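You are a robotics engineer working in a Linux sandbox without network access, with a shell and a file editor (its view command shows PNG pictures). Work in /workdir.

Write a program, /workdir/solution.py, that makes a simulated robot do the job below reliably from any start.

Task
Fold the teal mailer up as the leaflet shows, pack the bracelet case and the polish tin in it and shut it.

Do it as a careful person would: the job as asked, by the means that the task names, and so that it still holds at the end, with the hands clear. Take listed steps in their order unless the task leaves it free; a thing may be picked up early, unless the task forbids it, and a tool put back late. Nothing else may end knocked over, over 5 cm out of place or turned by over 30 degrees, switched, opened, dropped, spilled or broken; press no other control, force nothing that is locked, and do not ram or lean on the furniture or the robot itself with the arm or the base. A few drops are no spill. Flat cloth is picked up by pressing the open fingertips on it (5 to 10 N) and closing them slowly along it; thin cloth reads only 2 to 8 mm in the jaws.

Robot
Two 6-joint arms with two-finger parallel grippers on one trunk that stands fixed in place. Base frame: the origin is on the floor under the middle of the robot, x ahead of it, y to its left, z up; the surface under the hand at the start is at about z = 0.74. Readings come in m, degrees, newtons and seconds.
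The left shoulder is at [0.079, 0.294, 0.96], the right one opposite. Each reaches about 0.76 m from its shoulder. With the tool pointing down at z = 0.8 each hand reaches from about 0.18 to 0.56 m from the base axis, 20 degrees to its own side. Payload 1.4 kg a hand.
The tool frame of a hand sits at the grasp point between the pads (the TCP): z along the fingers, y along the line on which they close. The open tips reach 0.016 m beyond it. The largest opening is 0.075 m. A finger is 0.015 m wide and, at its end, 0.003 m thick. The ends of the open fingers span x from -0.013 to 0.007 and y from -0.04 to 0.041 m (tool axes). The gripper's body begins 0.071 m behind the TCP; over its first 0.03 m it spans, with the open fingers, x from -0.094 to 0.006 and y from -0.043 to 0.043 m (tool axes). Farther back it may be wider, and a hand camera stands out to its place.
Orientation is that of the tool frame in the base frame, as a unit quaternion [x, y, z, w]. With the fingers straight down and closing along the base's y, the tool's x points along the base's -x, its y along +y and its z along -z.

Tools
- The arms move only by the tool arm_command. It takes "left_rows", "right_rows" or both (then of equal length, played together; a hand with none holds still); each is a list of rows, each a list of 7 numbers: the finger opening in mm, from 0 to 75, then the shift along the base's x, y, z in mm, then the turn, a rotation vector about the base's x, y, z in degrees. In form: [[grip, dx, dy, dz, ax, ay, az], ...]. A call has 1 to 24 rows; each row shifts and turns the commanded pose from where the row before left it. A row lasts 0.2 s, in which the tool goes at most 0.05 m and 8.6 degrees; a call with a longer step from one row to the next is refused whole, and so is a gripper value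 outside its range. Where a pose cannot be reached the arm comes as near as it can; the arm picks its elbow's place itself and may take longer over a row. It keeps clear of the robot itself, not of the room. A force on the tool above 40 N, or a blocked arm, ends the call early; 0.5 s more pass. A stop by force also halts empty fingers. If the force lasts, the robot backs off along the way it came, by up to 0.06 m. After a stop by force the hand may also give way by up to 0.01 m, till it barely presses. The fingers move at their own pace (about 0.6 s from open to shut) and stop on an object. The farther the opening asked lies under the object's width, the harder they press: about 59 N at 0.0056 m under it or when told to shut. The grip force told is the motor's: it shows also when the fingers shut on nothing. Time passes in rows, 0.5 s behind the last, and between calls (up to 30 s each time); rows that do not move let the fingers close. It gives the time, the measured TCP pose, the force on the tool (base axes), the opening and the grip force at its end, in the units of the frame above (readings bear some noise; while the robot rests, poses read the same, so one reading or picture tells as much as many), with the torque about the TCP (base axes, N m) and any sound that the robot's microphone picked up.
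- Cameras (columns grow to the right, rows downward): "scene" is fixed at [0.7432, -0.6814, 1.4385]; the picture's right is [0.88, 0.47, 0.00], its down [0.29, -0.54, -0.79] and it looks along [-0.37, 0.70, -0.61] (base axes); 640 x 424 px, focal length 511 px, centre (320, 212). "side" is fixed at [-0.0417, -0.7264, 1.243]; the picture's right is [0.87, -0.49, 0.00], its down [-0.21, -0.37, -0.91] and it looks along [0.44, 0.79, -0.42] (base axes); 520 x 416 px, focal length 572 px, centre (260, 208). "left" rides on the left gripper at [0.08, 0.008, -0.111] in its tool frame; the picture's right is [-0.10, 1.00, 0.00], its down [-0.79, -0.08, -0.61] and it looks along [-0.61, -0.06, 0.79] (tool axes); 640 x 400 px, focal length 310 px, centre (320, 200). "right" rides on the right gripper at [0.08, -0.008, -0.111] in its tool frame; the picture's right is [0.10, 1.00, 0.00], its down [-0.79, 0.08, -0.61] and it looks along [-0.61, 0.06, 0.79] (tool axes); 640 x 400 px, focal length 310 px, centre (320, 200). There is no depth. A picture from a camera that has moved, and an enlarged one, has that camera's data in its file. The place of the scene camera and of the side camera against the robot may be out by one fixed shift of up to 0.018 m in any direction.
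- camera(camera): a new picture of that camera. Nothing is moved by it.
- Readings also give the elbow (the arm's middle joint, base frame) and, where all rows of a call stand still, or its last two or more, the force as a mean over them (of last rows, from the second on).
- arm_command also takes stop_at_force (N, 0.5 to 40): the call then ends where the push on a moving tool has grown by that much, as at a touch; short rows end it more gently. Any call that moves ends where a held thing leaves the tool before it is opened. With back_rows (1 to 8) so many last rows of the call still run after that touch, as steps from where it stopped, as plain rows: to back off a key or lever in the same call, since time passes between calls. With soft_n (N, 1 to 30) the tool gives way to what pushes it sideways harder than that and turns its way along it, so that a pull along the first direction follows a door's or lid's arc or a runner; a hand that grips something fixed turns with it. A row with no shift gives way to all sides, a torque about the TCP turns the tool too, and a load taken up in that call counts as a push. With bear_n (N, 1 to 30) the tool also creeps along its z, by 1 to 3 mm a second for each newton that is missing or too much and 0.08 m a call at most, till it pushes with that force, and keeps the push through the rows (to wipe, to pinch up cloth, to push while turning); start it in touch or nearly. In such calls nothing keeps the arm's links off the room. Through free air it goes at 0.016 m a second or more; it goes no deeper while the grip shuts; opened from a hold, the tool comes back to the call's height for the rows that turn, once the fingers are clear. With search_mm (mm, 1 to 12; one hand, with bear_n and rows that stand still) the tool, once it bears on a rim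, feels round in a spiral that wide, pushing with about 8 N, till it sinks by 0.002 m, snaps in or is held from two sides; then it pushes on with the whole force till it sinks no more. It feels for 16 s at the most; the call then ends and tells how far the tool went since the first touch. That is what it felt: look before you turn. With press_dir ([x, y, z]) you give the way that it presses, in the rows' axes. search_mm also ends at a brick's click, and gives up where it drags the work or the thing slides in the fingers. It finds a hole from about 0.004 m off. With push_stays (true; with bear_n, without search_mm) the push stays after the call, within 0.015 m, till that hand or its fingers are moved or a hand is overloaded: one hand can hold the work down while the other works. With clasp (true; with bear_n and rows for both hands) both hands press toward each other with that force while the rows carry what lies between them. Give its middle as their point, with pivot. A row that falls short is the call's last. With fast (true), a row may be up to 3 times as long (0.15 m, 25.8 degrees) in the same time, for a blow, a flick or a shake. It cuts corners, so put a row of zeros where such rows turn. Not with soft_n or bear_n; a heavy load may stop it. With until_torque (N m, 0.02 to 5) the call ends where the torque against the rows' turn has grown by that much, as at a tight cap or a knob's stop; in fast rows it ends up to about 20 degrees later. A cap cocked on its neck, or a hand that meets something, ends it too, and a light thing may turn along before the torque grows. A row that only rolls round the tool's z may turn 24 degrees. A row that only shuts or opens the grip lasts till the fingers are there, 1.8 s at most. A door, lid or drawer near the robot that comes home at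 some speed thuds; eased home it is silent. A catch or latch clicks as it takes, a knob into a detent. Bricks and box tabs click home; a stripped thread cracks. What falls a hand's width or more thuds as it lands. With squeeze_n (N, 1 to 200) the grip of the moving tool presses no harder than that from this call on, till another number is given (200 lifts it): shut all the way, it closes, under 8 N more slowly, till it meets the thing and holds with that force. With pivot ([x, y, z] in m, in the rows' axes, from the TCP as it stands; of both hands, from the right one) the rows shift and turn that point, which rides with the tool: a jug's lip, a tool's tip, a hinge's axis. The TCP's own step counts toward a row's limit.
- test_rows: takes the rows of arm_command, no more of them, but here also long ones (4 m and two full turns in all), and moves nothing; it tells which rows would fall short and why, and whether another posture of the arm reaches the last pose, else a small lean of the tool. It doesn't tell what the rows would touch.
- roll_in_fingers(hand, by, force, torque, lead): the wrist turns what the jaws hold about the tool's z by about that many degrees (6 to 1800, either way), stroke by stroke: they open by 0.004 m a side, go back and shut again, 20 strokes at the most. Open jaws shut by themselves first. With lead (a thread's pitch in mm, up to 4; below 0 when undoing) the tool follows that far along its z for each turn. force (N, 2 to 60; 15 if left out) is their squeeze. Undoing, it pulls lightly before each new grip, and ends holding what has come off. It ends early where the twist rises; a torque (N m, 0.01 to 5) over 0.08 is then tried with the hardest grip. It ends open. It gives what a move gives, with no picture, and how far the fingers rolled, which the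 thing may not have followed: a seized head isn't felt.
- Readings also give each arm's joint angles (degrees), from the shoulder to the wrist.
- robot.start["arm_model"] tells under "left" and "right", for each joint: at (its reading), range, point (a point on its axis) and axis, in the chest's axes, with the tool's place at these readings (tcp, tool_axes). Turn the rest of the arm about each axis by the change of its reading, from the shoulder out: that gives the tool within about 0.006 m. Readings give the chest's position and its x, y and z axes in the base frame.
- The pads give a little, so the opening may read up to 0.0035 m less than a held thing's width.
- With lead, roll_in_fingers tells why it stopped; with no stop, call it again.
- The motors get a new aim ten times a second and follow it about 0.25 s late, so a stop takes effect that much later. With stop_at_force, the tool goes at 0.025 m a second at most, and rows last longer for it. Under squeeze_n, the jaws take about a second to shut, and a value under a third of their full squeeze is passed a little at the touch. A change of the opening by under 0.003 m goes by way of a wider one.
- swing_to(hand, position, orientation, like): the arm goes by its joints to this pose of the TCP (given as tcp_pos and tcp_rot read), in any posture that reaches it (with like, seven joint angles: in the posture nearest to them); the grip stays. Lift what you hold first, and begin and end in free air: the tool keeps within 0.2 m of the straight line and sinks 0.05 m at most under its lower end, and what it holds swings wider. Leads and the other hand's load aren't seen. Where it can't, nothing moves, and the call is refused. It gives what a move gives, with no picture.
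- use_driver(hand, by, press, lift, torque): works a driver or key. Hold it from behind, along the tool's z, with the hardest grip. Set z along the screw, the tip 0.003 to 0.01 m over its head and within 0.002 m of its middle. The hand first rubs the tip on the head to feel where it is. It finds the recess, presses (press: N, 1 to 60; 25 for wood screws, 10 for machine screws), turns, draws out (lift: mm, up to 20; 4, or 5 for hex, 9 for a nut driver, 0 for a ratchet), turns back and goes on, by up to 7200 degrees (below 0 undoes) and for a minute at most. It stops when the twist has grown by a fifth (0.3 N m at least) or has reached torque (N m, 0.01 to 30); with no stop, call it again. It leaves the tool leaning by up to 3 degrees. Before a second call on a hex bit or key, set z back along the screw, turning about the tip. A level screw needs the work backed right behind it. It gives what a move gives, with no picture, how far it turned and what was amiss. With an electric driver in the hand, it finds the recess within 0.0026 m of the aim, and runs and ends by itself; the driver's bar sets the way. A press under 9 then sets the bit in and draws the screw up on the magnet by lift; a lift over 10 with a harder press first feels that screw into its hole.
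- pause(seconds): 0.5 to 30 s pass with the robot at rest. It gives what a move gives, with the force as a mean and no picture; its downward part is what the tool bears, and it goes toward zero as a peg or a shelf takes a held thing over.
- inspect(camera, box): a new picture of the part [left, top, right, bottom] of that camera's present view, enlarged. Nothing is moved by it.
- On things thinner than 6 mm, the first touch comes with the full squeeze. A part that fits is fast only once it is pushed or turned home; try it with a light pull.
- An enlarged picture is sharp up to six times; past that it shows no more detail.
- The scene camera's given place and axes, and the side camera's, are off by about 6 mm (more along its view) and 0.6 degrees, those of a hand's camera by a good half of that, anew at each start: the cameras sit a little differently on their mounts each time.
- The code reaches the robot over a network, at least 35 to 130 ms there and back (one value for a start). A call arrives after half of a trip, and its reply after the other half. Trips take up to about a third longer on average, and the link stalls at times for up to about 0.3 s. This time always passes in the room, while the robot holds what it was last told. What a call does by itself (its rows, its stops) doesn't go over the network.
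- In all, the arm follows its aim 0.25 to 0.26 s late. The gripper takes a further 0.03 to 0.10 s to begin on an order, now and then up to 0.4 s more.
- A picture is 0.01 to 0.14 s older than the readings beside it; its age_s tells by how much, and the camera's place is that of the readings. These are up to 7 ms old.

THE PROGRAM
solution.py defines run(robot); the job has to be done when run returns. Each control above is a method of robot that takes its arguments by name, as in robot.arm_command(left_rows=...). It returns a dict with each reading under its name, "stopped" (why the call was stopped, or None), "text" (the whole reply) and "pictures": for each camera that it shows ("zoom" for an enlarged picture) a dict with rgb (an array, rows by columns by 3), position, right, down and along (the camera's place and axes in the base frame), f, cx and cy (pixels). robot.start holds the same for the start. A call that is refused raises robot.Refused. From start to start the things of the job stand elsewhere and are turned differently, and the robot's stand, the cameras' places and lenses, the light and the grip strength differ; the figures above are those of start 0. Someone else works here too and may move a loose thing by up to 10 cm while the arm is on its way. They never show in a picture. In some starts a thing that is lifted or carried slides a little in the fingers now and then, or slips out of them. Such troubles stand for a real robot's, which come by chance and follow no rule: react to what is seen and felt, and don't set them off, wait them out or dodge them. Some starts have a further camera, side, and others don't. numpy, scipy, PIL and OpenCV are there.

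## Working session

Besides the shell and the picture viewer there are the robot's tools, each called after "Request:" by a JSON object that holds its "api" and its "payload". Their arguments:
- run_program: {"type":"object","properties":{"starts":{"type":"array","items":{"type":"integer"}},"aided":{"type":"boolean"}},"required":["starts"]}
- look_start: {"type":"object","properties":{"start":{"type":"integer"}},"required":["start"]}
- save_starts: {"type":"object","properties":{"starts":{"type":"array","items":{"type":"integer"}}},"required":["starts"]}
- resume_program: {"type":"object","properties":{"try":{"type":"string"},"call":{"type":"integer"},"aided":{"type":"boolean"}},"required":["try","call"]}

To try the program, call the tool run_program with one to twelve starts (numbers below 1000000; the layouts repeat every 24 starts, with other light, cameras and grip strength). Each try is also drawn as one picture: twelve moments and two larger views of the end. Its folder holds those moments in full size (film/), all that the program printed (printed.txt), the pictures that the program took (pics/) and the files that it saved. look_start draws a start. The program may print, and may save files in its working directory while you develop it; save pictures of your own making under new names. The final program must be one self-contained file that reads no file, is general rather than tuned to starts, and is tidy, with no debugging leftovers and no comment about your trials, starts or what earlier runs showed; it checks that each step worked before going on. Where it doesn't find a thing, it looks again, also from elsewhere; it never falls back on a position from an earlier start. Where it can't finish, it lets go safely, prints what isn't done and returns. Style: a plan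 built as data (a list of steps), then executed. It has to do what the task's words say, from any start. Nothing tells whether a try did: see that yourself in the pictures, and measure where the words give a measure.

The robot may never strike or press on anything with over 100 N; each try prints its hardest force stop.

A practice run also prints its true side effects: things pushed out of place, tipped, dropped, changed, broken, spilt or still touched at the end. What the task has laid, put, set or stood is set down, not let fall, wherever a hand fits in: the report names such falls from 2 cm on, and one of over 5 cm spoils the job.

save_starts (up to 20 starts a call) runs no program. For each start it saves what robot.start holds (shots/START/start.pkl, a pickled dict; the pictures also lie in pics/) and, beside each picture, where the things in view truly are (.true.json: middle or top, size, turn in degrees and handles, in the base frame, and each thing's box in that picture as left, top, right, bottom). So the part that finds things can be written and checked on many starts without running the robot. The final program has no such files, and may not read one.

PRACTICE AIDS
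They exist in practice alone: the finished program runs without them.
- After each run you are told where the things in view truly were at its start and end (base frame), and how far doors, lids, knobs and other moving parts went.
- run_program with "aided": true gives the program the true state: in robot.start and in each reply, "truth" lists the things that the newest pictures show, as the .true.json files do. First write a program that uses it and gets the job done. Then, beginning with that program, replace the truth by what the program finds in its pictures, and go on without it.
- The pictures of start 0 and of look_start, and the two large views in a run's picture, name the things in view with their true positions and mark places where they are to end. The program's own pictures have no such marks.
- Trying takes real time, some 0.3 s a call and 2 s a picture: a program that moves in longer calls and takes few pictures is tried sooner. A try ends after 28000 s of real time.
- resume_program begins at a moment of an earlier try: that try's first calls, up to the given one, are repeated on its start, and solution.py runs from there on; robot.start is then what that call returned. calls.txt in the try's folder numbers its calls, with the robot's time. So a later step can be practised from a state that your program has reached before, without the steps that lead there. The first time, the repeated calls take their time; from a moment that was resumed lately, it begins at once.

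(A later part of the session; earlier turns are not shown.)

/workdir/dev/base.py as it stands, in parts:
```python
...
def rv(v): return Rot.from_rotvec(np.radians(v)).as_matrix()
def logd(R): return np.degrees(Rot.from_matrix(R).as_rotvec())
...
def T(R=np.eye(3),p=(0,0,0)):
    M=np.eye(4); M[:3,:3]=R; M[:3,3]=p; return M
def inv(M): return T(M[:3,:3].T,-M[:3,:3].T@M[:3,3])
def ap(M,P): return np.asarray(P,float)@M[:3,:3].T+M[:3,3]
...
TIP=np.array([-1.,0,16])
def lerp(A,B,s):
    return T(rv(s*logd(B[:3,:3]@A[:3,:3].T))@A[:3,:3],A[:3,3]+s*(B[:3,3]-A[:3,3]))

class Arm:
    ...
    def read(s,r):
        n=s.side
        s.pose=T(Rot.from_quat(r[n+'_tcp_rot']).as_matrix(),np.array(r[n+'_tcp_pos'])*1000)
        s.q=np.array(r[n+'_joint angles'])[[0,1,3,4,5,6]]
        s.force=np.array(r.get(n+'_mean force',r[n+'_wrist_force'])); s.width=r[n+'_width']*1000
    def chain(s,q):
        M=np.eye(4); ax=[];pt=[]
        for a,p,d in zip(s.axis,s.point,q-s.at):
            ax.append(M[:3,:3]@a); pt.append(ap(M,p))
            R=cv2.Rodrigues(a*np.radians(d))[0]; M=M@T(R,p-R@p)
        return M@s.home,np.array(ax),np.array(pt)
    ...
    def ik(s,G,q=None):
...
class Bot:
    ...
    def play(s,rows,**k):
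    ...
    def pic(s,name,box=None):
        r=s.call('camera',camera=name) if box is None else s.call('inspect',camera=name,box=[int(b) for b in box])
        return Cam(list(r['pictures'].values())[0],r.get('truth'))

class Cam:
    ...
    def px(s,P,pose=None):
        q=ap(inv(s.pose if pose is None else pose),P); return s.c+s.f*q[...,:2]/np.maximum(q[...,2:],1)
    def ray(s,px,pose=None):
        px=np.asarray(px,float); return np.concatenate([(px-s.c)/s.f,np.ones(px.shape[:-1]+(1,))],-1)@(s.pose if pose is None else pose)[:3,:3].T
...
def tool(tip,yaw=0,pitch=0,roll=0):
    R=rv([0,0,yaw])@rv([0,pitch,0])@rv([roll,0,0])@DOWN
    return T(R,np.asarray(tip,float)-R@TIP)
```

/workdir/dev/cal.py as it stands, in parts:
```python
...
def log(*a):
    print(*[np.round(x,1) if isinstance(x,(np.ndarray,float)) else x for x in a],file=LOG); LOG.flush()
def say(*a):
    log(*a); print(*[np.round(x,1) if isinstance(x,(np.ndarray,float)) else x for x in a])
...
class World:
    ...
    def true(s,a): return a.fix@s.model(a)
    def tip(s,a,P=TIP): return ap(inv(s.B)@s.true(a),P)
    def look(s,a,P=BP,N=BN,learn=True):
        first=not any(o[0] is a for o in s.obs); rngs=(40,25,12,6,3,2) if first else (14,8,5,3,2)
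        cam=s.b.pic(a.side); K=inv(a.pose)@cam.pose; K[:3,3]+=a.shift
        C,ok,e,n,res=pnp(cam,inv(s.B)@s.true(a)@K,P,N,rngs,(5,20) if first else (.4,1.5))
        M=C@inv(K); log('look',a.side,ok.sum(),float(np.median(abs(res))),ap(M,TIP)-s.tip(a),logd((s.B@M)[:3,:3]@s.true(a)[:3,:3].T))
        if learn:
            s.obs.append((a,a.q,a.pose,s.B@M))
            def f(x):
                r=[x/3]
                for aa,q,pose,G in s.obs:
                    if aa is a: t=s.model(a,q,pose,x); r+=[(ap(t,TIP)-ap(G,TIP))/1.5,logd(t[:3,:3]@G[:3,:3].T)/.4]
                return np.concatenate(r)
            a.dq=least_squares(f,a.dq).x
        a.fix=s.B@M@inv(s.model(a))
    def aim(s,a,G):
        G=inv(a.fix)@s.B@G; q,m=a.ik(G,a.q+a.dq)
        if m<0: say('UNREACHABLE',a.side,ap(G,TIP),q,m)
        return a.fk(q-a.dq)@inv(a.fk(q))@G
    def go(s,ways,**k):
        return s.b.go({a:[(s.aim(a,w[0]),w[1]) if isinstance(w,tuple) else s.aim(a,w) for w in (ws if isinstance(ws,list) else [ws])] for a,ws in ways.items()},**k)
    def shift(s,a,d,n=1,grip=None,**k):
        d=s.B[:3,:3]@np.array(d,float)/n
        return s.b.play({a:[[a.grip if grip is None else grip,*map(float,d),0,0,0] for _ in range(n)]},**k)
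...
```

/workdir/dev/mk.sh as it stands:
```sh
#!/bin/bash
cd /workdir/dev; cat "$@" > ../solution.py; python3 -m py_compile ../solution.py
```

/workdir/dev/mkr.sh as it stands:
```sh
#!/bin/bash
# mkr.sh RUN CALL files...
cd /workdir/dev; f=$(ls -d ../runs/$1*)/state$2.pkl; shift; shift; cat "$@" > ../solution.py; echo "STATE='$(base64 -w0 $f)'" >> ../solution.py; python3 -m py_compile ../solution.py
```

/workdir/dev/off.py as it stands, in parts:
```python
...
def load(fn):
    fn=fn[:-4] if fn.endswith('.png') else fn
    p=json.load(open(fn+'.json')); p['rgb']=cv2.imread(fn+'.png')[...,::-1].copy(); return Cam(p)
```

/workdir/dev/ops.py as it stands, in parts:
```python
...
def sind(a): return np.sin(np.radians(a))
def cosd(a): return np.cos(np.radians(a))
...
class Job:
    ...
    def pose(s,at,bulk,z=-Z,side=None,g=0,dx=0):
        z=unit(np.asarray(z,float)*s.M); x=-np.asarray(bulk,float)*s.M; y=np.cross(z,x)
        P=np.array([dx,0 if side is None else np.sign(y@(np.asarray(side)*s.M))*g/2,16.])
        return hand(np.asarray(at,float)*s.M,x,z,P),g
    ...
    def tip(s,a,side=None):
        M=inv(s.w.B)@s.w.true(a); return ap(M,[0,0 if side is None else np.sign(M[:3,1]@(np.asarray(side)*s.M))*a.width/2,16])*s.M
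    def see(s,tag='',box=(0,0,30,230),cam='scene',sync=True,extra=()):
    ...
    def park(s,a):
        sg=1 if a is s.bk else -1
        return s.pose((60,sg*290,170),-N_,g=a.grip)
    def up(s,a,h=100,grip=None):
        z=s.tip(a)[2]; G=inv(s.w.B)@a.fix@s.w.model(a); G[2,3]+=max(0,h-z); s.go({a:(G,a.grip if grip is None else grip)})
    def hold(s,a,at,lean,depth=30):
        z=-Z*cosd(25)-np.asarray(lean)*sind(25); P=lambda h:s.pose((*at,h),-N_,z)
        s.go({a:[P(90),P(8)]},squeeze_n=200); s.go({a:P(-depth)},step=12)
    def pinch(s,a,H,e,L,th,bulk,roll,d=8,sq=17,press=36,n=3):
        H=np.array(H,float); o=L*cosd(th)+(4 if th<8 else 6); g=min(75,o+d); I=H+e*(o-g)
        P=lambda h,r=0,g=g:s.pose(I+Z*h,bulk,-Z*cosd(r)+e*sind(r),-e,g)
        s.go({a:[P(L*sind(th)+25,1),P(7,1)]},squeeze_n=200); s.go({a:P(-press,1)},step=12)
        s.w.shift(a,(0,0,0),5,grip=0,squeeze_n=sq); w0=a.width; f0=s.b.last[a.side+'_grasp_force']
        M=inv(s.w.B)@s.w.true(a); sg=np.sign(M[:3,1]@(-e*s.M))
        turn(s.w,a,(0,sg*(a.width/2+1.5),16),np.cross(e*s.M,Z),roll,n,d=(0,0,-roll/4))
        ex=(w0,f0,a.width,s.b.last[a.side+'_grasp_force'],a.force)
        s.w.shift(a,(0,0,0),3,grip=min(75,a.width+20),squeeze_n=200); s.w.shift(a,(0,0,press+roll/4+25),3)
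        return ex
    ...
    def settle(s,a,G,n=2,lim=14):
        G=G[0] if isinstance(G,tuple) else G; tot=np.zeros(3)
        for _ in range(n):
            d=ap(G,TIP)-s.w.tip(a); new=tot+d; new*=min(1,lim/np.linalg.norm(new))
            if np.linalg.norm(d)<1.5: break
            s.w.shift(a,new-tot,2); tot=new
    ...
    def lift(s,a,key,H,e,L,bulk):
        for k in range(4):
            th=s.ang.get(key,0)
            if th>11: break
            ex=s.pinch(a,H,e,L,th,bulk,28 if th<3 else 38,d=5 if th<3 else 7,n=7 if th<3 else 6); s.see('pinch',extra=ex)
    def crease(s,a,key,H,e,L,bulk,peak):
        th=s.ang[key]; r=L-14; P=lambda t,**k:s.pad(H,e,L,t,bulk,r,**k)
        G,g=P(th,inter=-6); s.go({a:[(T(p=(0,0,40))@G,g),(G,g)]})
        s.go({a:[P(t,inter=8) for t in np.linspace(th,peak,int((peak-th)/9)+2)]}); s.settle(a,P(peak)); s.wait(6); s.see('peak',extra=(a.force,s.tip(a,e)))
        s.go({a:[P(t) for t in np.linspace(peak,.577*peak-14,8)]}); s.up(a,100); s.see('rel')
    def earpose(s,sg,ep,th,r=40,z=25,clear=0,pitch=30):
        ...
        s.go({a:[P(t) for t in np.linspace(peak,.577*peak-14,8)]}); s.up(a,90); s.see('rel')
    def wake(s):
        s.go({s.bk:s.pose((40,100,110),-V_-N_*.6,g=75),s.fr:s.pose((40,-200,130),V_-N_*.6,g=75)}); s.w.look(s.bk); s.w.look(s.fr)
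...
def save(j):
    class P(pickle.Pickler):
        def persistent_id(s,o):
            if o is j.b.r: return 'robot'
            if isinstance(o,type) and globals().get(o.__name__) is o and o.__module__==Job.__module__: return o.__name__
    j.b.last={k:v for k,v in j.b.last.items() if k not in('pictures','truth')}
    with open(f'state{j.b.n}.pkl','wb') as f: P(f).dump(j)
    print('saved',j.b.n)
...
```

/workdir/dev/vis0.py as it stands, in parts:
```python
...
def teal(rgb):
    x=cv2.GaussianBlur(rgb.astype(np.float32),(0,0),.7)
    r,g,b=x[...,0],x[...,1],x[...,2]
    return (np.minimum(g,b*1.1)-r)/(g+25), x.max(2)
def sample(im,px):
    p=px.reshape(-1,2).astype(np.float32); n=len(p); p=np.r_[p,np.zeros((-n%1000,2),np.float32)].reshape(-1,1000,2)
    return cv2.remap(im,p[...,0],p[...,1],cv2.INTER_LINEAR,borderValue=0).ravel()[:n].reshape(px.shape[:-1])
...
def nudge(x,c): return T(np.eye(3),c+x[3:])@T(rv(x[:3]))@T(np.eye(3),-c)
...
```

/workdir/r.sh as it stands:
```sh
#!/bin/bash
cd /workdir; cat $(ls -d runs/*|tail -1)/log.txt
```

View /workdir/pics/m.png

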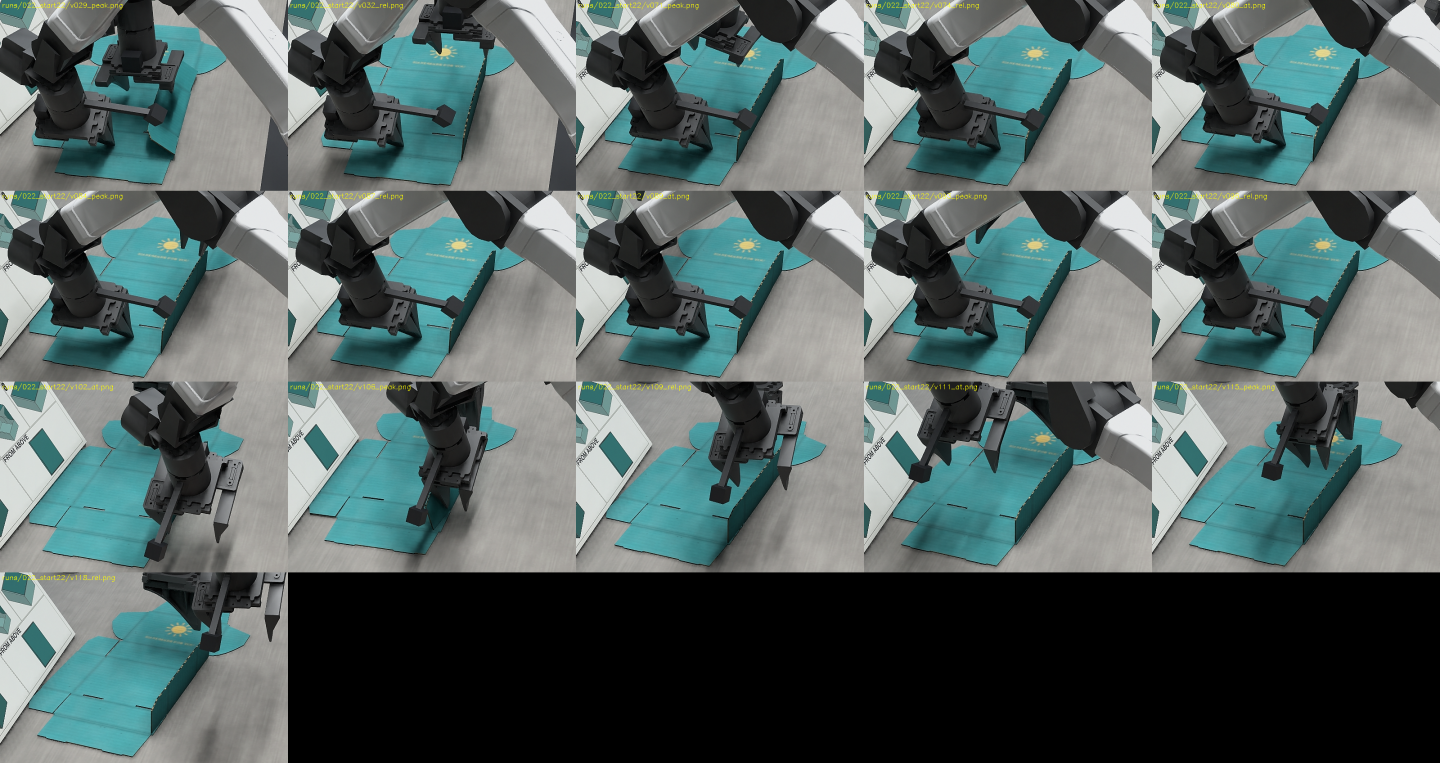

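```bash
cd /workdir; ./r.sh | grep -v UNREACH | head -30; ./r.sh | grep -n UNREACH | head -5; grep -m6 'out of reach' runs/022_start22/printed.txt | cut -c1-200
```

```text
mount left [-1.6  1.3  0. ] [-0.  -0.3  0.   0.3]
mount right [-0.8 -1.4 -1.6] [-0.1  0.4  0.  -0.4]
look right 180 0.1 [-4.5  3.7  3.5] [-1.3  0.6  4.1]
look left 191 0.2 [7.1 1.4 0.9] [-2.9  1.   3.3]
13 pinch Sn=8.9  62.0 14.2 52.9 0.0 [ 0.2  0.2 20.3]
20 pinch Sn=16.7 moved [-2.  1.] -1 tilt 0 62.3 14.5 52.5 14.9 [ 2.6  0.2 16.5]
29 peak Sn=145.6 Ebn=-10.0 Efn=-9.8 moved [-2.  4.] 1 tilt 0 [-4.1 -1.4  4.6] [52.8 38.3 22.3]
32 rel Sn=86.0 Ebn=-1.1 Efn=-1.1 
41 pinch Sn=85.1 moved [-29. -13.] -10 tilt 0 0.0 41.1 0.0 40.7 [-4.1  0.4 12.9]
48 pinch  moved [-25.  -1.] 1 tilt 0 0.0 3.3 0.0 1.3 [-3.1  1.7 11.1]
55 pinch  moved [-35.   1.] 3 tilt 0 0.0 41.4 0.0 40.5 [-1.2  1.8  6.4]
62 pinch  moved [-4.  1.] 0 tilt 0 0.0 40.5 0.0 40.8 [1.5 1.7 1.7]
71 peak   [-0.2 -0.   0.8] [-34.3  35.4  96.9]
74 rel  
80 at  moved [-0.  2.] 0 tilt 0
84 peak   [ 0.  -0.2  1. ] 29.1
87 rel  
89 at  
93 peak   [-0.2 -0.2  0.9] 28.8
96 rel  
102 at  
106 peak Efn=10.5 Ebn=-2.5 Sn=103.8 F=-1.4 moved [-28.  24.] 3 tilt 0 [-2.4  2.2  0.4] 28.8
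109 rel Ebn=-0.2 Efn=1.3 Sn=86.3 moved [ 2. -4.] -7 tilt 0
111 at  
115 peak   [-2.9  1.6 -0.1] 28.3
118 rel  
11:UNREACHABLE right [ 555.1 -103.7  766.6] [ 25.7  79.6  21.3  78.   90.6 -56.4] -69.9
12:UNREACHABLE right [ 555.1 -103.7  748.6] [ 25.7  73.5  37.4  66.2  90.6 -56.6] -63.4
13:UNREACHABLE right [ 555.2 -103.6  705.6] [ 25.7  84.1  25.4  69.4  90.6 -56.4] -65.3
15:UNREACHABLE right [ 592.5 -104.   767.1] [ 24.2  72.   37.1  67.1  90.5 -61.3] -88.0
16:UNREACHABLE right [ 592.6 -104.   748.7] [ 24.2  74.4  36.2  66.4  90.5 -61.2] -88.5
  [49] right hand out of reach, approached as far as the arm can: row 4 (row 4: the arm can't take that pose from this posture; short by 0.007 m and 5.0 degrees)
  [56] right hand out of reach, approached as far as the arm can: row 4 (row 4: the arm can't take that pose from this posture; short by 0.01 m and 6.0 degrees)
  [66] right hand out of reach, approached as far as the arm can: row 5 (row 5: the arm can't take that pose from this posture; short by 0.004 m and 3.0 degrees)
  [110] left hand out of reach, approached as far as the arm can: row 4 (row 4: the arm can't take that pose from this posture; short by 0.017 m and 0.0 degrees)
```

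```bash
cd /workdir/dev; cat > e13.py <<'EOF'
def run(robot):
    b=Bot(robot); D=[]; rng=np.random.default_rng(0)
    def rec(a,t):
        r=b.last; D.append((a.side,t,a.q.copy(),a.cmd.copy(),a.pose.copy(),np.array(r[a.side+'_wrist_force']),np.array(r[a.side+'_wrist_torque'])))
    for a,sg in((b.R,-1),(b.L,1)):
        for x,y,yaw,g in((530,170,-90,66),(300,100,-90,66),(420,130,0,66),(400,0,-50,0)):
            P=lambda z,p=0,r=0:(tool((x,sg*y,z),yaw*sg,p,r),g)
            for z,p,r in((790,0,0),(748,0,0),(725,0,0),(705,0,0),(705,0,5),(705,0,-5),(710,-5,0),(790,0,0),(800,-20,15)):
                b.go({a:P(z,p,r)},step=15); rec(a,z)
        b.go({a:tool((330,sg*330,900))}); rec(a,900)
    pickle.dump((D,{k:v for k,v in robot.start.items() if k not in('pictures','truth')}),open('D.pkl','wb'))
EOF
./mk.sh base.py vis0.py cal.py e13.py
```

```text
(no output)
```

Request:
{"api": "run_program", "payload": {"starts": [22]}}

```text
start 22: the program ran to its end; ended at 103 s after 74 calls; force stops 0; side effects: none; picture: runs/023_start22/film.png
truly, at the start (base frame, m): teal mailer middle [0.39, -0.061, 0.741], turned -179.0 degrees; bracelet case middle [0.285, 0.264, 0.748], turned -115.0 degrees; teal mailer inside top [0.39, -0.062, 0.742], turned -179.0 degrees; polish tin middle [0.242, -0.418, 0.748], turned 7.0 degrees; teal mailer right lid wing middle [0.288, -0.248, 0.741], turned to 0.0 degrees (shut 90.0, open 0.0); teal mailer right front ear middle [0.275, 0.03, 0.741], turned to -0.0 degrees (shut 90.0, open 0.0); teal mailer lid middle [0.392, -0.243, 0.741], turned to -0.0 degrees (shut 90.0, open 0.0); teal mailer wall top middle [0.389, 0.063, 0.741], turned to -0.0 degrees (shut 90.0, open 0.0); teal mailer inner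 wall middle [0.388, 0.094, 0.741], turned to -0.0 degrees (shut 90.0, open 0.0); teal mailer front wall middle [0.389, 0.033, 0.741], turned to -0.0 degrees (shut 90.0, open 0.0); teal mailer back wall middle [0.391, -0.154, 0.741], turned to -0.0 degrees (shut 90.0, open 0.0); teal mailer right back ear middle [0.276, -0.153, 0.741], turned to 0.0 degrees (shut 90.0, open 0.0); teal mailer lid flap middle [0.392, -0.329, 0.741], turned to -0.0 degrees (shut 90.0, open 0.0); teal mailer right side middle [0.275, -0.062, 0.741], turned to -0.0 degrees (shut 90.0, open 0.0); teal mailer left lid wing middle [0.495, -0.246, 0.741], turned to 0.0 degrees (shut 90.0, open 0.0); teal mailer left back ear middle [0.505, -0.151, 0.741], turned to 0.0 degrees (shut 90.0, open 0.0)
truly, at the end (base frame, m): teal mailer middle [0.39, -0.061, 0.741], turned -179.0 degrees; bracelet case middle [0.285, 0.264, 0.748], turned -115.0 degrees; teal mailer inside top [0.39, -0.062, 0.742], turned -179.0 degrees; polish tin middle [0.242, -0.418, 0.748], turned 7.0 degrees; teal mailer lid flap middle [0.392, -0.329, 0.741], turned to 0.0 degrees (shut 90.0, open 0.0); teal mailer lid middle [0.392, -0.243, 0.741], turned to 0.1 degrees (shut 90.0, open 0.0); teal mailer right lid wing middle [0.288, -0.248, 0.741], turned to 0.0 degrees (shut 90.0, open 0.0); teal mailer left lid wing middle [0.495, -0.246, 0.741], turned to 0.4 degrees (shut 90.0, open 0.0); teal mailer back wall middle [0.391, -0.154, 0.741], turned to -0.1 degrees (shut 90.0, open 0.0); teal mailer inner wall middle [0.389, 0.094, 0.741], turned to 0.1 degrees (shut 90.0, open 0.0); teal mailer right back ear middle [0.276, -0.153, 0.741], turned to 0.2 degrees (shut 90.0, open 0.0); teal mailer left back ear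 middle [0.505, -0.151, 0.741], turned to 0.1 degrees (shut 90.0, open 0.0); teal mailer wall top middle [0.389, 0.063, 0.741], turned to -0.1 degrees (shut 90.0, open 0.0); teal mailer front wall middle [0.389, 0.032, 0.741], turned to 0.0 degrees (shut 90.0, open 0.0); teal mailer right front ear middle [0.275, 0.03, 0.741], turned to 0.1 degrees (shut 90.0, open 0.0); teal mailer right side middle [0.275, -0.062, 0.741], turned to 0.4 degrees (shut 90.0, open 0.0)
truly, parts that move: teal mailer right lid wing turns from 90 (shut) to 0 (open) degrees: 0 at the start, 0 to 0 on the way, 0 at the end; teal mailer right front ear turns from 90 (shut) to 0 (open) degrees: -0 at the start, -0 to 0.1 on the way, 0.1 at the end; teal mailer lid turns from 90 (shut) to 0 (open) degrees: -0 at the start, -0.2 to 0.3 on the way, 0.1 at the end; teal mailer wall top turns from 90 (shut) to 0 (open) degrees: -0 at the start, -0.1 to -0 on the way, -0.1 at the end; teal mailer inner wall turns from 90 (shut) to 0 (open) degrees: -0 at the start, -0 to 0.1 on the way, 0.1 at the end; teal mailer front wall turns from 90 (shut) to 0 (open) degrees: -0 at the start, -0.1 to 0.1 on the way, 0 at the end; teal mailer back wall turns from 90 (shut) to 0 (open) degrees: -0 at the start, -0.1 to 0.3 on the way, -0.1 at the end; teal mailer right back ear turns from 90 (shut) to 0 (open) degrees: 0 at the start, 0 to 0.2 on the way, 0.2 at the end
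  [9] right hand out of reach, approached as far as the arm can: row 4 (row 4: joint 4 at its end (1 is at the shoulder); short by 0.003 m and 5.0 degrees)
  [10] right hand out of reach, approached as far as the arm can: row 15 (row 15: the arm would meet the other arm; short by 0.015 m and 1.0 degrees)
  [28] right hand out of reach, approached as far as the arm can: row 8 (row 8: the arm would meet the other arm; short by 0.004 m and 1.0 degrees)
  [29] right hand out of reach, approached as far as the arm can: row 1 (row 1: the arm would meet the other arm; short by 0.003 m and 0.0 degrees)
  [30] right hand out of reach, approached as far as the arm can: row 1 (row 1: the arm would meet the other arm; short by 0.012 m and 0.0 degrees)
  [31] right hand out of reach, approached as far as the arm can: row 1 (row 1: the arm would meet the other arm; short by 0.01 m and 0.0 degrees)
  [33] right hand out of reach, approached as far as the arm can: row 2 (row 2: the arm would meet the other arm; short by 0.002 m and 5.0 degrees)
  [35] right hand out of reach, approached as far as the arm can: row 3 (row 3: the arm would meet the other arm; short by 0.013 m and 1.0 degrees)
```

```bash
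cd /workdir/dev; cat > a6.py <<'EOF'
for f in 'base vis0 off'.split(): exec(open(f'/workdir/dev/{f}.py').read())
D,st=pickle.load(open(sorted(glob.glob('/workdir/runs/*/D.pkl'))[-1],'rb'))
A={n:Arm(n,st) for n in('left','right')}
E=[];Tq=[]
for n,t,q,cmd,pose,F,M in D:
    a=A[n]; G,ax,pt=a.chain(q); J=np.c_[np.cross(ax,(G[:3,3]-pt)/1000),ax].T
    qc,m=a.ik(G@inv(pose)@cmd,q); E.append(np.radians(q-qc)); Tq.append(J.T@np.r_[F,M])
    if len(E)<10: print(t,np.degrees(E[-1]),np.round(Tq[-1]*10),F,pose[:3,3]-cmd[:3,3],logd(pose[:3,:3]@cmd[:3,:3].T))
E=np.array(E);Tq=np.array(Tq); np.set_printoptions(precision=2)
for S in(slice(0,37),slice(37,None)):
  for i in range(6):
    k,c=np.polyfit(E[S,i],Tq[S,i],1); print(i,'k',round(k,1),'c',round(c,2),'res deg',np.degrees((Tq[S,i]-k*E[S,i]-c).std()/k).round(2),'range',np.degrees(np.ptp(E[S,i])).round(1))
EOF
python3 a6.py
```

```text
790 [-0.1 -1.1  0.5  1.5  0.2  0.6] [-5.  9. 27. 27.  1.  5.] [-10.7  -3.9   1.5] [-5.  -3.4  7.9] [-0.5  0.6 -0.7]
748 [ 0.3 -2.5 -1.7  2.1  1.4  0.8] [  0. -22.   5.  18.   3.   3.] [-7.9 -2.1  7.1] [ 7.8  1.5 29. ] [-0.6 -2.5 -0.5]
725 [ 0.6 -3.2 -0.6  1.3  0.9  0.4] [  3. -20.  -9.   2.   1.   0.] [-0.8  0.4  4.6] [ 7.9  5.8 29.8] [ 0.1 -2.7  0.2]
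705 [ 0.7 -3.8 -0.9  3.   0.6  0.5] [  4. -35.  -2.  19.   1.   3.] [-6.5 -0.9 10.8] [ 5.7  6.5 36. ] [ 0.1 -1.9  0.2]
705 [ 0.8 -4.1 -0.   2.1  1.   0.7] [  7. -35.  -4.  17.   1.   4.] [-7.7 -0.6  9.7] [ 5.4  6.2 35.8] [-0.3 -2.2  0.2]
705 [ 0.6 -3.7 -2.1  4.5  0.4  0.4] [  7. -71. -39.  -1.   2.  -1.] [ 1.6  2.  15.5] [ 6.2  6.4 38.7] [ 0.2 -1.3  0.2]
710 [ 0.7 -3.7 -0.3  1.9  0.7  0.7] [  1. -30.  -3.  15.   1.   3.] [-5.  -0.9  9.1] [ 5.7  6.1 31.9] [ 0.  -2.1 -0.1]
790 [-0.2 -0.1  1.  -0.4 -0.4 -0.2] [  0.  -9. -18. -16.   1.  -3.] [ 6.4  1.7 -0.4] [-2.6 -1.1 -3.4] [0.2 0.6 0.1]
800 [ 2.2 -0.6  0.  -4.5  5.8  4.2] [ 1. 12. 16. 16.  0.  3.] [-6.9 -1.5 -0.6] [-1.6  1.7 -2.2] [-5.3 -5.3 -0.9]
0 k 1.2 c 0.19 res deg 23.27 range 11.2
1 k 5.9 c -1.92 res deg 26.76 range 15.9
2 k 2.8 c 0.02 res deg 37.69 range 19.6
3 k -0.7 c 0.87 res deg -93.54 range 20.7
4 k 0.6 c 0.03 res deg 11.98 range 13.5
5 k 1.6 c 0.11 res deg 5.66 range 9.5
0 k 60.7 c 0.31 res deg 0.36 range 2.0
1 k 78.9 c -0.37 res deg 0.79 range 6.4
2 k 67.8 c 0.37 res deg 1.05 range 3.8
3 k 8.5 c 0.14 res deg 6.41 range 10.7
4 k 8.0 c 0.06 res deg 1.06 range 4.6
5 k 11.0 c 0.02 res deg 0.6 range 2.7
```

```bash
cd /workdir/dev; sed -i 's/if len(E)<10: print(t,.*/if 37<len(E)<57: print(t,q.round(),np.degrees(E[-1]),np.degrees(Tq[-1]\/[80,80,80,10,10,10]),F,pose[:3,3]-cmd[:3,3])/' a6.py; python3 a6.py | head -19; head -12 ../runs/023_start22/calls.txt | cut -c1-250; ls ../runs/023_start22/film
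```

```text
790 [ 20.  61.  51.  68.  90. -70.] [ 0.  -0.2 -0.3  0.3  0.1  0.3] [-0.2 -0.   0.2  2.3  0.9  0.4] [-1.2  1.   0.7] [ 0.2 -0.1  3. ]
748 [ 20.  65.  54.  61.  90. -70.] [-0.   0.2 -1.   0.6  0.1  0.2] [-0.  -0.4  0.1  2.5  0.4  0.4] [-1.4  0.5  1.8] [ 1.8 -0.5  2.5]
725 [ 20.  66.  55.  60.  90. -70.] [-0.1 -1.2 -1.6  2.6  0.   0.1] [ 0.3 -1.4 -0.2  5.3 -0.5  0.8] [-3.  -0.2  5.6] [ 2.5 -0.4 17.2]
705 [ 20.  66.  55.  60.  90. -70.] [-0.  -3.4 -2.   5.2  0.1  0.1] [ 0.3 -3.1 -0.5 11.2  0.5  1.2] [-5.8  0.8 12.6] [ 2.2 -0.4 36.6]
705 [ 21.  60.  65.  50.  92. -69.] [ 0.  -3.4 -3.   6.7  0.3  0.4] [ 0.7 -5.1 -2.8 -0.3  0.8 -0.7] [ 1.9 -2.7 15.6] [ 2.5 -0.6 39.4]
705 [ 20.  74.  38.  72.  90. -69.] [ 0.5 -3.  -2.3  5.2  1.5  1.2] [ 0.5 -2.3  0.  12.7  1.   2.5] [-9.3  1.2 10.1] [ 0.7 -0.7 37.4]
710 [ 19.  63.  59.  56.  86. -71.] [ 0.4 -2.9 -1.9  4.4  1.1  0.8] [ 0.1 -3.7 -2.5 -3.9  0.5 -1.1] [ 4.8 -1.7 10. ] [ 2.8 -1.5 32.4]
790 [ 20.  62.  52.  67.  90. -70.] [-0.4  0.1  0.6 -0.4 -0.5 -0.1] [-0.2  0.5  0.4  1.4  0.   0.1] [-1.2  1.  -1.1] [-1.2  2.5 -4. ]
800 [ 15.  40.  91.  29.  76. -70.] [ 0.   0.8 -0.8  0.6  0.2  0. ] [-0.3  0.3 -0.  -1.2  1.  -0.7] [ 1.5  0.5 -1.4] [ 0.2  0.5 -3.5]
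790 [ 45.  27. 114.  39.  90. -45.] [-0.4  0.2  0.2 -0.7 -0.5 -0.2] [ 0.1 -0.1 -0.6 -3.6 -0.3 -0.6] [ 1.6 -1.8 -0.7] [ 1.   0.  -2.4]
748 [ 45.  32. 116.  32.  90. -45.] [-0.2 -0.3 -0.1  0.3 -0.5 -0.1] [-0.2  0.1 -0.1 -0.4  0.6 -0.4] [ 1.   0.3 -0.4] [ 0.8 -0.7  2. ]
725 [ 45.  34. 115.  31.  90. -44.] [ 0.  -2.8 -1.1  3.8  0.3  0.5] [ 0.4 -2.5 -0.3  6.6  2.1  0.7] [-4.4  1.8 13.6] [ 1.9 -1.1 19.2]
705 [ 46.  34. 115.  31.  92. -43.] [ 0.7 -5.6 -1.9  7.8  1.6  1.3] [ 1.  -5.2 -1.  12.1  4.   1.8] [-8.9  2.1 27.8] [ 1.8 -1.5 38.1]
705 [ 47.  33. 118.  28.  94. -42.] [-0.1 -5.5 -3.1 10.   0.1  0.3] [ 0.2 -5.7 -2.5 10.4  0.5 -0.3] [-1.2 -0.2 31.1] [ 2.6 -1.6 39.2]
705 [ 44.  37. 110.  38.  89. -45.] [ 0.9 -5.3 -2.5  8.5  2.3  1.5] [ 1.3 -5.1 -1.4 10.4  1.2  2.6] [-7.9 -0.7 25.2] [ 2.5 -1.3 40.9]
710 [ 44.  32. 118.  27.  88. -45.] [ 0.8 -4.4 -2.9  8.3  1.9  1.4] [ 1.2 -5.5 -2.1  6.   2.   1.4] [-6.7 -1.5 27.1] [ 2.5 -1.6 33.1]
790 [ 45.  27. 114.  40.  90. -45.] [-0.5  0.5  0.2 -0.1 -0.5 -0.2] [-0.3 -0.2 -0.8 -5.3  1.6 -1.3] [ 3.6 -1.1 -1.3] [-0.8  2.7 -3.4]
800 [ 43.   8. 140.   8.  86. -44.] [ 0.1  0.7 -0.5  0.1  0.1 -0.1] [-0.1 -0.6 -1.  -3.6  0.3 -0.6] [ 2.2 -1.3  1.8] [ 0.7 -1.1 -1.4]
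790 [23. 45. 82. 53. 90. 22.] [-0.2 -0.2  0.1 -0.1  0.1 -0.7] [ 0.4  0.4  1.4  8.7 -0.7 -0.5] [-6.4  1.6  0.8] [1.2 2.  0.6]
1 4.5 s arm_command
2 5.7 s arm_command
3 6.7 s arm_command
4 7.7 s arm_command
5 8.4 s arm_command
6 9.4 s arm_command
7 10.2 s arm_command
8 12.0 s arm_command
9 13.4 s arm_command
10 16.9 s arm_command
11 18.1 s arm_command
12 19.1 s arm_command
00_0s.png
01_12s.png
02_18s.png
03_30s.png
04_42s.png
05_48s.png
06_61s.png
07_68s.png
08_80s.png
09_91s.png
10_97s.png
11_103s.png
```

```bash
cd /workdir/dev
cat > vis1.py <<'EOF'
def mirror(half): return half+[(-u,v) for u,v in half[::-1]]
PANELS={'floor':(None,None,mirror([(86,-64.5),(86,64.5)])),
 'F':('floor',((0,-64.5),(-1,0)),mirror([(85,-121.7),(85,-64.5)])),
 'T':('F',((0,-121.7),(-1,0)),mirror([(83.5,-126.4),(83.5,-121.7)])),
 'I':('T',((0,-126.4),(-1,0)),mirror([(81.5,-183),(83.4,-126.4)])),
 'B':('floor',((0,64.5),(1,0)),mirror([(85,64.5),(85,121.4)])),
 'L':('B',((0,121.4),(1,0)),mirror([(82.3,121.4),(82.3,243.5)])),
 'P':('L',((0,243.5),(1,0)),mirror([(79,243.5),(67.5,292.5)]))}
for k_,s_ in(('r',1),('l',-1)):
    fl=lambda pts,t=1:[(s_*u,t*v) for u,v in pts]
    ear=[(87.6,62.2),(141.6,62.2),(141.6,103),(131.7,121.9),(87.6,121.9)]
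    PANELS['S'+k_]=('floor',((86*s_,0),(0,-s_)),fl([(86,-62.2),(143,-62.2),(143,62.2),(86,62.2)]))
    PANELS['Ef'+k_]=('S'+k_,((0,-62.2),(-1,0)),fl(ear,-1))
    PANELS['Eb'+k_]=('S'+k_,((0,62.2),(1,0)),fl(ear))
    PANELS['W'+k_]=('L',((82.3*s_,0),(0,-s_)),fl([(82.3,125.8),(93.5,128.4),(102,133.6),(110.7,141.8),(118.4,152.4),(126.8,166.1),(134,182),(134,218.4),(82.3,238.9)]))
class Card:
    def __init__(s,step=4):
        s.names=list(PANELS); s.planes=[]; P=[];N=[];K=[]
        for i,(parent,hinge,poly) in enumerate(PANELS.values()):
            poly=np.array(poly,float); c=poly.mean(0); pl=[]
            for a,b in zip(poly,np.roll(poly,-1,0)):
                l=np.linalg.norm(b-a); n=np.array([b[1]-a[1],a[0]-b[0]])/l; n*=np.sign(n@(a-c)); pl.append([*n,-n@a]); m=int(l/step)
                if l>6: P+=list(a+np.outer((np.arange(m)+.5)/m,b-a)); N+=[n]*m; K+=[i]*m
            s.planes.append(np.array(pl))
        s.P=np.c_[P,np.zeros(len(P))]; s.N=np.c_[N,np.zeros(len(N))]; s.K=np.array(K)
    def frames(s,ang):
        F={}
        for k,(parent,hinge,_) in PANELS.items():
            if parent is None: F[k]=np.eye(4); continue
            p=np.r_[hinge[0],0.]; R=cv2.Rodrigues(np.r_[hinge[1],0.]*np.radians(ang.get(k,0)))[0]; F[k]=F[parent]@T(R,p-R@p)
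        return np.array(list(F.values()))
    def depth(s,F,eye,D):
        best=np.full(len(D),np.inf)
        for M,pl in zip(F,s.planes):
            o=ap(inv(M),eye); d=D@M[:3,:3]; t=(np.sign(o[2])*.8-o[2])/np.where(abs(d[:,2])<1e-9,1e-9,d[:,2]); X=o+t[:,None]*d
            best=np.where((t>0)&((X[:,:2]@pl[:,:2].T+pl[:,2]).max(1)<0),np.minimum(best,t),best)
        return best
    def view(s,cam,C,F):
        M=F[s.K]; eye=C[:3,3]; X=np.einsum('nij,nj->ni',M[:,:3,:3],s.P)+M[:,:3,3]
        face=np.einsum('ni,ni->n',M[:,:3,2],eye-X); L=s.P+np.outer(np.sign(face),[0,0,.8]); X=X+M[:,:3,2]*L[:,2:]
        N=np.einsum('nij,nj->ni',M[:,:3,:3],s.N); p=cam.px(X,C); tg=cam.px(X+np.cross(N,M[:,:3,2]),C)-p
        n=np.c_[tg[:,1],-tg[:,0]]; n/=np.linalg.norm(n,axis=1)[:,None]+1e-9; n*=np.sign(((cam.px(X+N,C)-p)*n).sum(1))[:,None]
        z=ap(inv(C),X)[:,2]; size=np.array(cam.rgb.shape[1::-1])
        vis=(z>30)&((p>4)&(p<size-5)).all(1)&(s.depth(F,eye,cam.ray(p,C))>z-3)
        free=np.isinf(s.depth(F,eye,cam.ray(p+2*n,C)))&np.isinf(s.depth(F,eye,cam.ray(p+5*n,C)))&np.isfinite(s.depth(F,eye,cam.ray(p-3.5*n,C)))
        return L,p,n,vis,free
CARD=Card()
def rim(cam,p,n,rng):
    if not hasattr(cam,'t'): cam.t,cam.v=teal(cam.rgb)
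    s=np.arange(-rng-4,rng+4.01,.5); X=p[:,None]+s[None,:,None]*n[:,None]
    t=sample(cam.t,X); v=sample(cam.v,X)
    d=t[:,4:-12]-t[:,12:-4]; k=(d-.002*np.abs(s[8:-8])).argmax(1)+8; i=np.arange(len(p))
    hi=t[i,k-7]; lo=t[i,k+7]
    ok=(hi>.17)&(lo<.1)&(v[i,k+7]>.6*v[i,k-7])&(v[i,k+8]>0)
    w=t[i[:,None],k[:,None]+np.arange(-7,8)]
    off=s[k]+(np.clip((w-lo[:,None])/(hi-lo+1e-6)[:,None],0,1).sum(1)-7.5)*.5
    return ok,p+off[:,None]*n
def fit(cam,C,ang,rngs,prior):
    C0=C; x=np.zeros(6); c=C[:3,3]+150*C[:3,2]; F=CARD.frames(ang)
    for rng in rngs:
        L,p,n,vis,free=CARD.view(cam,C,F); use=np.where(vis&free)[0]
        ok,e=rim(cam,p[use],n[use],rng); use=use[ok]; e=e[ok]; M=F[CARD.K[use]]; X=np.einsum('nij,nj->ni',M[:,:3,:3],L[use])+M[:,:3,3]
        f=lambda x: np.r_[((cam.px(X,nudge(x,c)@C0)-e)*n[use]).sum(1),x[:3]/prior[0],x[3:]/prior[1]]
        r=least_squares(f,x,loss='cauchy',f_scale=rng/4); x=r.x; C=nudge(x,c)@C0
    return C,use,r.fun[:-6]
def overlay(cam,C,ang):
    L,p,n,vis,free=CARD.view(cam,C,CARD.frames(ang)); im=cam.rgb[...,::-1].copy()
    for q,f in zip(p[vis],free[vis]): cv2.circle(im,tuple(np.int32(q*8)),6,(0,0,255) if f else (0,255,255),-1,cv2.LINE_AA,3)
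    return im
EOF
python3 - <<'EOF'
s=open('cal.py').read()
a=s.index("    def look(s,a"); b=s.index("        if learn:")
s=s[:a]+'''    def look(s,a,ang={},learn=True,tag=None):
        first=not any(o[0] is a for o in s.obs); rngs=(40,25,12,6,3,2) if first else (14,8,5,3,2)
        cam=s.b.pic(a.side); K=inv(a.pose)@cam.pose; K[:3,3]+=a.shift
        C,use,res=fit(cam,inv(s.B)@s.true(a)@K,ang,rngs,(5,20) if first else (.7,2))
        if tag: cv2.imwrite(f'v{s.b.n:03d}_{tag}.png',overlay(cam,C,ang)[::-1,::-1])
        M=C@inv(K); log('look',a.side,len(use),float(np.median(abs(res))),ap(M,TIP)-s.tip(a),logd(M[:3,:3]@(inv(s.B)@s.true(a))[:3,:3].T))
        if learn is None: return
'''+s[b:]
s=s.replace("if m<0: say('UNREACHABLE',a.side,ap(G,TIP),q,m)","if m<0: raise RuntimeError(f'UNREACHABLE {a.side} {ap(G,TIP)} {q} {m}')")
open('cal.py','w').write(s)
s=open('ops.py').read()
s=s.replace("    def wake(s):",'''    def look(s,a,**k):
        nf={'n':'r','f':'l'} if s.m>0 else {'n':'l','f':'r'}
        s.w.look(a,{(n[:-1]+nf[n[-1]] if n[-1] in 'nf' and len(n)>1 else n):v for n,v in s.ang.items()},**k)
    def free(s):
        for a in(s.bk,s.fr):
            d=inv(a.cmd)@a.pose
            if np.linalg.norm(d[:3,3])>7 or np.linalg.norm(logd(d[:3,:3]))>3: say('resync',a.side,d[:3,3],logd(d[:3,:3])); a.cmd=a.pose.copy()
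    def drag(s,x,y,vb=180,vf=-95):
        w=s.w; B0=w.B; B1=T(rv([0,0,90+90*s.m]),[x,y,740.8])
        P=lambda h:{a:s.pose((0,v,h),-N_,-Z*cosd(20)-np.sign(v)*V_*sind(20)) for a,v in((s.bk,vb),(s.fr,vf))}
        s.go({a:[P(90)[a],P(8)[a]] for a in(s.bk,s.fr)}); s.go(P(-16),step=12)
        n=int(max(np.linalg.norm(B1[:3,3]-B0[:3,3]),2.5*np.linalg.norm(logd(B1[:3,:3]@B0[:3,:3].T)))/12)+1
        s.go({a:[(inv(B0)@lerp(B0,B1,(i+1)/n)@G,g) for i in range(n)] for a,(G,g) in P(-16).items()})
        w.B=B1
        for _ in range(2):
            s.b.play({a:[[0,*map(float,B1[:3,:3]@((ap(G,TIP)-w.tip(a))*[1,1,0])/2),0,0,0] for _ in range(2)] for a,(G,g) in P(-16).items()})
        s.go(P(5),step=12); s.go(P(100)); s.free(); s.see('drag')
    def wake(s):''')
s=s.replace("s.go({a:(G,a.grip if grip is None else grip)})","s.go({a:(G,a.grip if grip is None else grip)}); s.free() if free else 0").replace("def up(s,a,h=100,grip=None)","def up(s,a,h=100,grip=None,free=False)")
s=s.replace("s.go({a:[P(L*sind(th)+25,1),P(7,1)]},squeeze_n=200); s.go({a:P(-press,1)},step=12)","s.go({a:P(75,1)},squeeze_n=200); s.look(a); s.go({a:P(8,1)}); s.settle(a,P(8,1),1); s.w.shift(a,(0,0,-8-press),4); s.look(a,learn=None,tag='pressed')")
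s=s.replace("s.up(a,100); s.see('rel')","s.up(a,100); s.see('rel')")
open('ops.py','w').write(s)
EOF
cat > e12.py <<'EOF'
def run(robot):
    j=Job(robot); j.wake(); a=j.bk; j.drag(345,-40)
    for sg,key in((1,'Sn'),(-1,'Sf')):
        H=(86*sg,35,0); e=N_*sg
        j.go({j.fr:j.park(j.fr)}); j.free()
        j.lift(a,key,H,e,57,-V_); j.up(a,90)
        if j.ang.get(key,0)<8: return
        j.hold(j.fr,(-10 if sg>0 else 40,-100),-V_)
        j.crease(a,key,H,e,57,-V_,162); j.up(j.fr,100,free=True)
    save(j)
    for ep,a,h in((1,j.bk,j.fr),(-1,j.fr,j.bk)):
        j.go({a:j.park(a),h:j.park(h)}); j.free()
        j.hold(h,(30,-ep*(90 if ep>0 else 135)),-ep*V_)
        for sg in(1,-1): j.ear(a,sg,ep)
        j.up(h,110,free=True)
    save(j)
EOF
sed -i 's/cat "\$@"/cat base.py vis0.py vis1.py cal.py ops.py "$@"/' mk.sh mkr.sh; ./mk.sh e12.py
```

```text
(no output)
```

Request:
{"api": "run_program", "payload": {"starts": [22], "aided": true}}

```text
start 22: the program crashed; ended at 129 s after 83 calls; force stops 1, the hardest at 40 N; side effects: none; picture: runs/024_start22/film.png
truly, at the start (base frame, m): teal mailer middle [0.39, -0.061, 0.741], turned -179.0 degrees; bracelet case middle [0.285, 0.264, 0.748], turned -115.0 degrees; teal mailer inside top [0.39, -0.062, 0.742], turned -179.0 degrees; polish tin middle [0.242, -0.418, 0.748], turned 7.0 degrees; teal mailer right lid wing middle [0.288, -0.248, 0.741], turned to 0.0 degrees (shut 90.0, open 0.0); teal mailer right front ear middle [0.275, 0.03, 0.741], turned to -0.0 degrees (shut 90.0, open 0.0); teal mailer lid middle [0.392, -0.243, 0.741], turned to -0.0 degrees (shut 90.0, open 0.0); teal mailer wall top middle [0.389, 0.063, 0.741], turned to -0.0 degrees (shut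 90.0, open 0.0); teal mailer inner wall middle [0.388, 0.094, 0.741], turned to -0.0 degrees (shut 90.0, open 0.0); teal mailer front wall middle [0.389, 0.033, 0.741], turned to -0.0 degrees (shut 90.0, open 0.0); teal mailer back wall middle [0.391, -0.154, 0.741], turned to -0.0 degrees (shut 90.0, open 0.0); teal mailer right back ear middle [0.276, -0.153, 0.741], turned to 0.0 degrees (shut 90.0, open 0.0); teal mailer lid flap middle [0.392, -0.329, 0.741], turned to -0.0 degrees (shut 90.0, open 0.0); teal mailer right side middle [0.275, -0.062, 0.741], turned to -0.0 degrees (shut 90.0, open 0.0); teal mailer left lid wing middle [0.495, -0.246, 0.741], turned to 0.0 degrees (shut 90.0, open 0.0); teal mailer left back ear middle [0.505, -0.151, 0.741], turned to 0.0 degrees (shut 90.0, open 0.0)
truly, at the end (base frame, m): teal mailer middle [0.426, -0.03, 0.741], turned 170.0 degrees; bracelet case middle [0.285, 0.264, 0.748], turned -115.0 degrees; teal mailer inside top [0.426, -0.032, 0.742], turned 170.0 degrees; polish tin middle [0.242, -0.418, 0.748], turned 7.0 degrees; teal mailer left side middle [0.539, -0.05, 0.741], turned to 0.0 degrees (shut 90.0, open 0.0); teal mailer left back ear middle [0.523, -0.14, 0.741], turned to 0.6 degrees (shut 90.0, open 0.0); teal mailer back wall middle [0.41, -0.122, 0.741], turned to 0.0 degrees (shut 90.0, open 0.0); teal mailer left front ear middle [0.554, 0.04, 0.741], turned to 0.5 degrees (shut 90.0, open 0.0); teal mailer left lid wing middle [0.497, -0.231, 0.741], turned to 0.4 degrees (shut 90.0, open 0.0); teal mailer front wall middle [0.442, 0.061, 0.741], turned to 0.0 degrees (shut 90.0, open 0.0); teal mailer lid middle [0.395, -0.21, 0.741], turned to -0.0 degrees (shut 90.0, open 0.0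); teal mailer right side middle [0.339, -0.015, 0.77], turned to 85.9 degrees (shut 90.0, open 0.0); teal mailer right back ear middle [0.323, -0.105, 0.769], turned to -1.0 degrees (shut 90.0, open 0.0); teal mailer wall top middle [0.447, 0.092, 0.741], turned to 0.1 degrees (shut 90.0, open 0.0); teal mailer right front ear middle [0.354, 0.075, 0.769], turned to -1.0 degrees (shut 90.0, open 0.0); leaflet middle [0.68, -0.002, 0.873], turned -101.0 degrees
truly, parts that move: teal mailer right lid wing turns from 90 (shut) to 0 (open) degrees: 0 at the start, 0 to 0.2 on the way, 0.2 at the end; teal mailer right front ear turns from 90 (shut) to 0 (open) degrees: -0 at the start, -13.7 to 0.2 on the way, -1 at the end; teal mailer lid turns from 90 (shut) to 0 (open) degrees: -0 at the start, -0.2 to 0.1 on the way, -0 at the end; teal mailer wall top turns from 90 (shut) to 0 (open) degrees: -0 at the start, -0 to 0.7 on the way, 0.1 at the end; teal mailer inner wall turns from 90 (shut) to 0 (open) degrees: -0 at the start, -0.1 to 0.1 on the way, -0.1 at the end; teal mailer front wall turns from 90 (shut) to 0 (open) degrees: -0 at the start, -0.1 to 0.3 on the way, 0 at the end; teal mailer back wall turns from 90 (shut) to 0 (open) degrees: -0 at the start, -0.1 to 0.3 on the way, 0 at the end; teal mailer right back ear turns from 90 (shut) to 0 (open) degrees: 0 at the start, -13.9 to 0.2 on the way, -1 at the end
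 -0.1  9.2] [ 0.6 -0.2 -0.3]
resync left [-0.9  5.4  6.8] [ 0.   0.4 -0.2]
  [61] stops so far: 1, the hardest at 40 N
resync left [-3.7 -1.7 -7.4] [ 0.5 -0.4  0.2]
  [62] stops so far: 1, the hardest at 40 N
  [64] stops so far: 1, the hardest at 40 N
  [65] stops so far: 1, the hardest at 40 N
  [66] stops so far: 1, the hardest at 40 N
  [68] stops so far: 1, the hardest at 40 N
  [69] stops so far: 1, the hardest at 40 N
  [70] stops so far: 1, the hardest at 40 N
  [71] stops so far: 1, the hardest at 40 N
72 pinch Sn=86.3 moved [-33.  -9.] -6 tilt 0 0.0 15.5 0.0 15.6 [-3.4  0.2 13.7]
  [73] stops so far: 1, the hardest at 40 N
  [75] stops so far: 1, the hardest at 40 N
  [76] stops so far: 1, the hardest at 40 N
  [77] stops so far: 1, the hardest at 40 N
  [79] stops so far: 1, the hardest at 40 N
  [80] stops so far: 1, the hardest at 40 N
  [81] stops so far: 1, the hardest at 40 N
  [82] stops so far: 1, the hardest at 40 N
83 pinch  moved [-38. -12.] -4 tilt 0 0.4 3.2 0.4 0.1 [-3.3  0.4 12.5]
Traceback (most recent call last):
  File "solution.py", line 416, in run
    j.lift(a,key,H,e,57,-V_); j.up(a,90)
    ~~~~~~^^^^^^^^^^^^^^^^^^
  File "solution.py", line 363, in lift
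    ex=s.pinch(a,H,e,L,th,bulk,28 if th<3 else 38,d=5 if th<3 else 7,n=7 if th<3 else 6); s.see('pinch',extra=ex)
  File "solution.py", line 340, in pinch
    s.go({a:P(75,1)},squeeze_n=200); s.look(a); s.go({a:P(8,1)}); s.settle(a,P(8,1),1); s.w.shift(a,(0,0,-8-press),4); s.look(a,learn=None,tag='pressed')
    ~~~~^^^^^^^^^^^^^^^^^^^^^^^^^^^
  File "solution.py", line 312, in go
    def go(s,ways,**k): return s.w.go(ways,**k)
                               ~~~~~~^^^^^^^^^^
  File "solution.py", line 253, in go
    return s.b.go({a:[(s.aim(a,w[0]),w[1]) if isinstance(w,tuple) else s.aim(a,w) for w in (ws if isinstance(ws,list) else [ws])] for a,ws in ways.items()},**k)
                       ~~~~~^^^^^^^^
  File "solution.py", line 250, in aim
    if m<0: raise RuntimeError(f'UNREACHABLE {a.side} {ap(G,TIP)} {q} {m}')
            ^^^^^^^^^^^^^^^^^^^^^^^^^^^^^^^^^^^^^^^^^^^^^^^^^^^^^^^^^^^^^^^
RuntimeError: UNREACHABLE right [530.74501427 -87.14901762 815.821595  ] [ 28.36346112  83.00134611   3.04714059  92.67815754  90.84161139
 -51.68950684] -63.31163973146272
```

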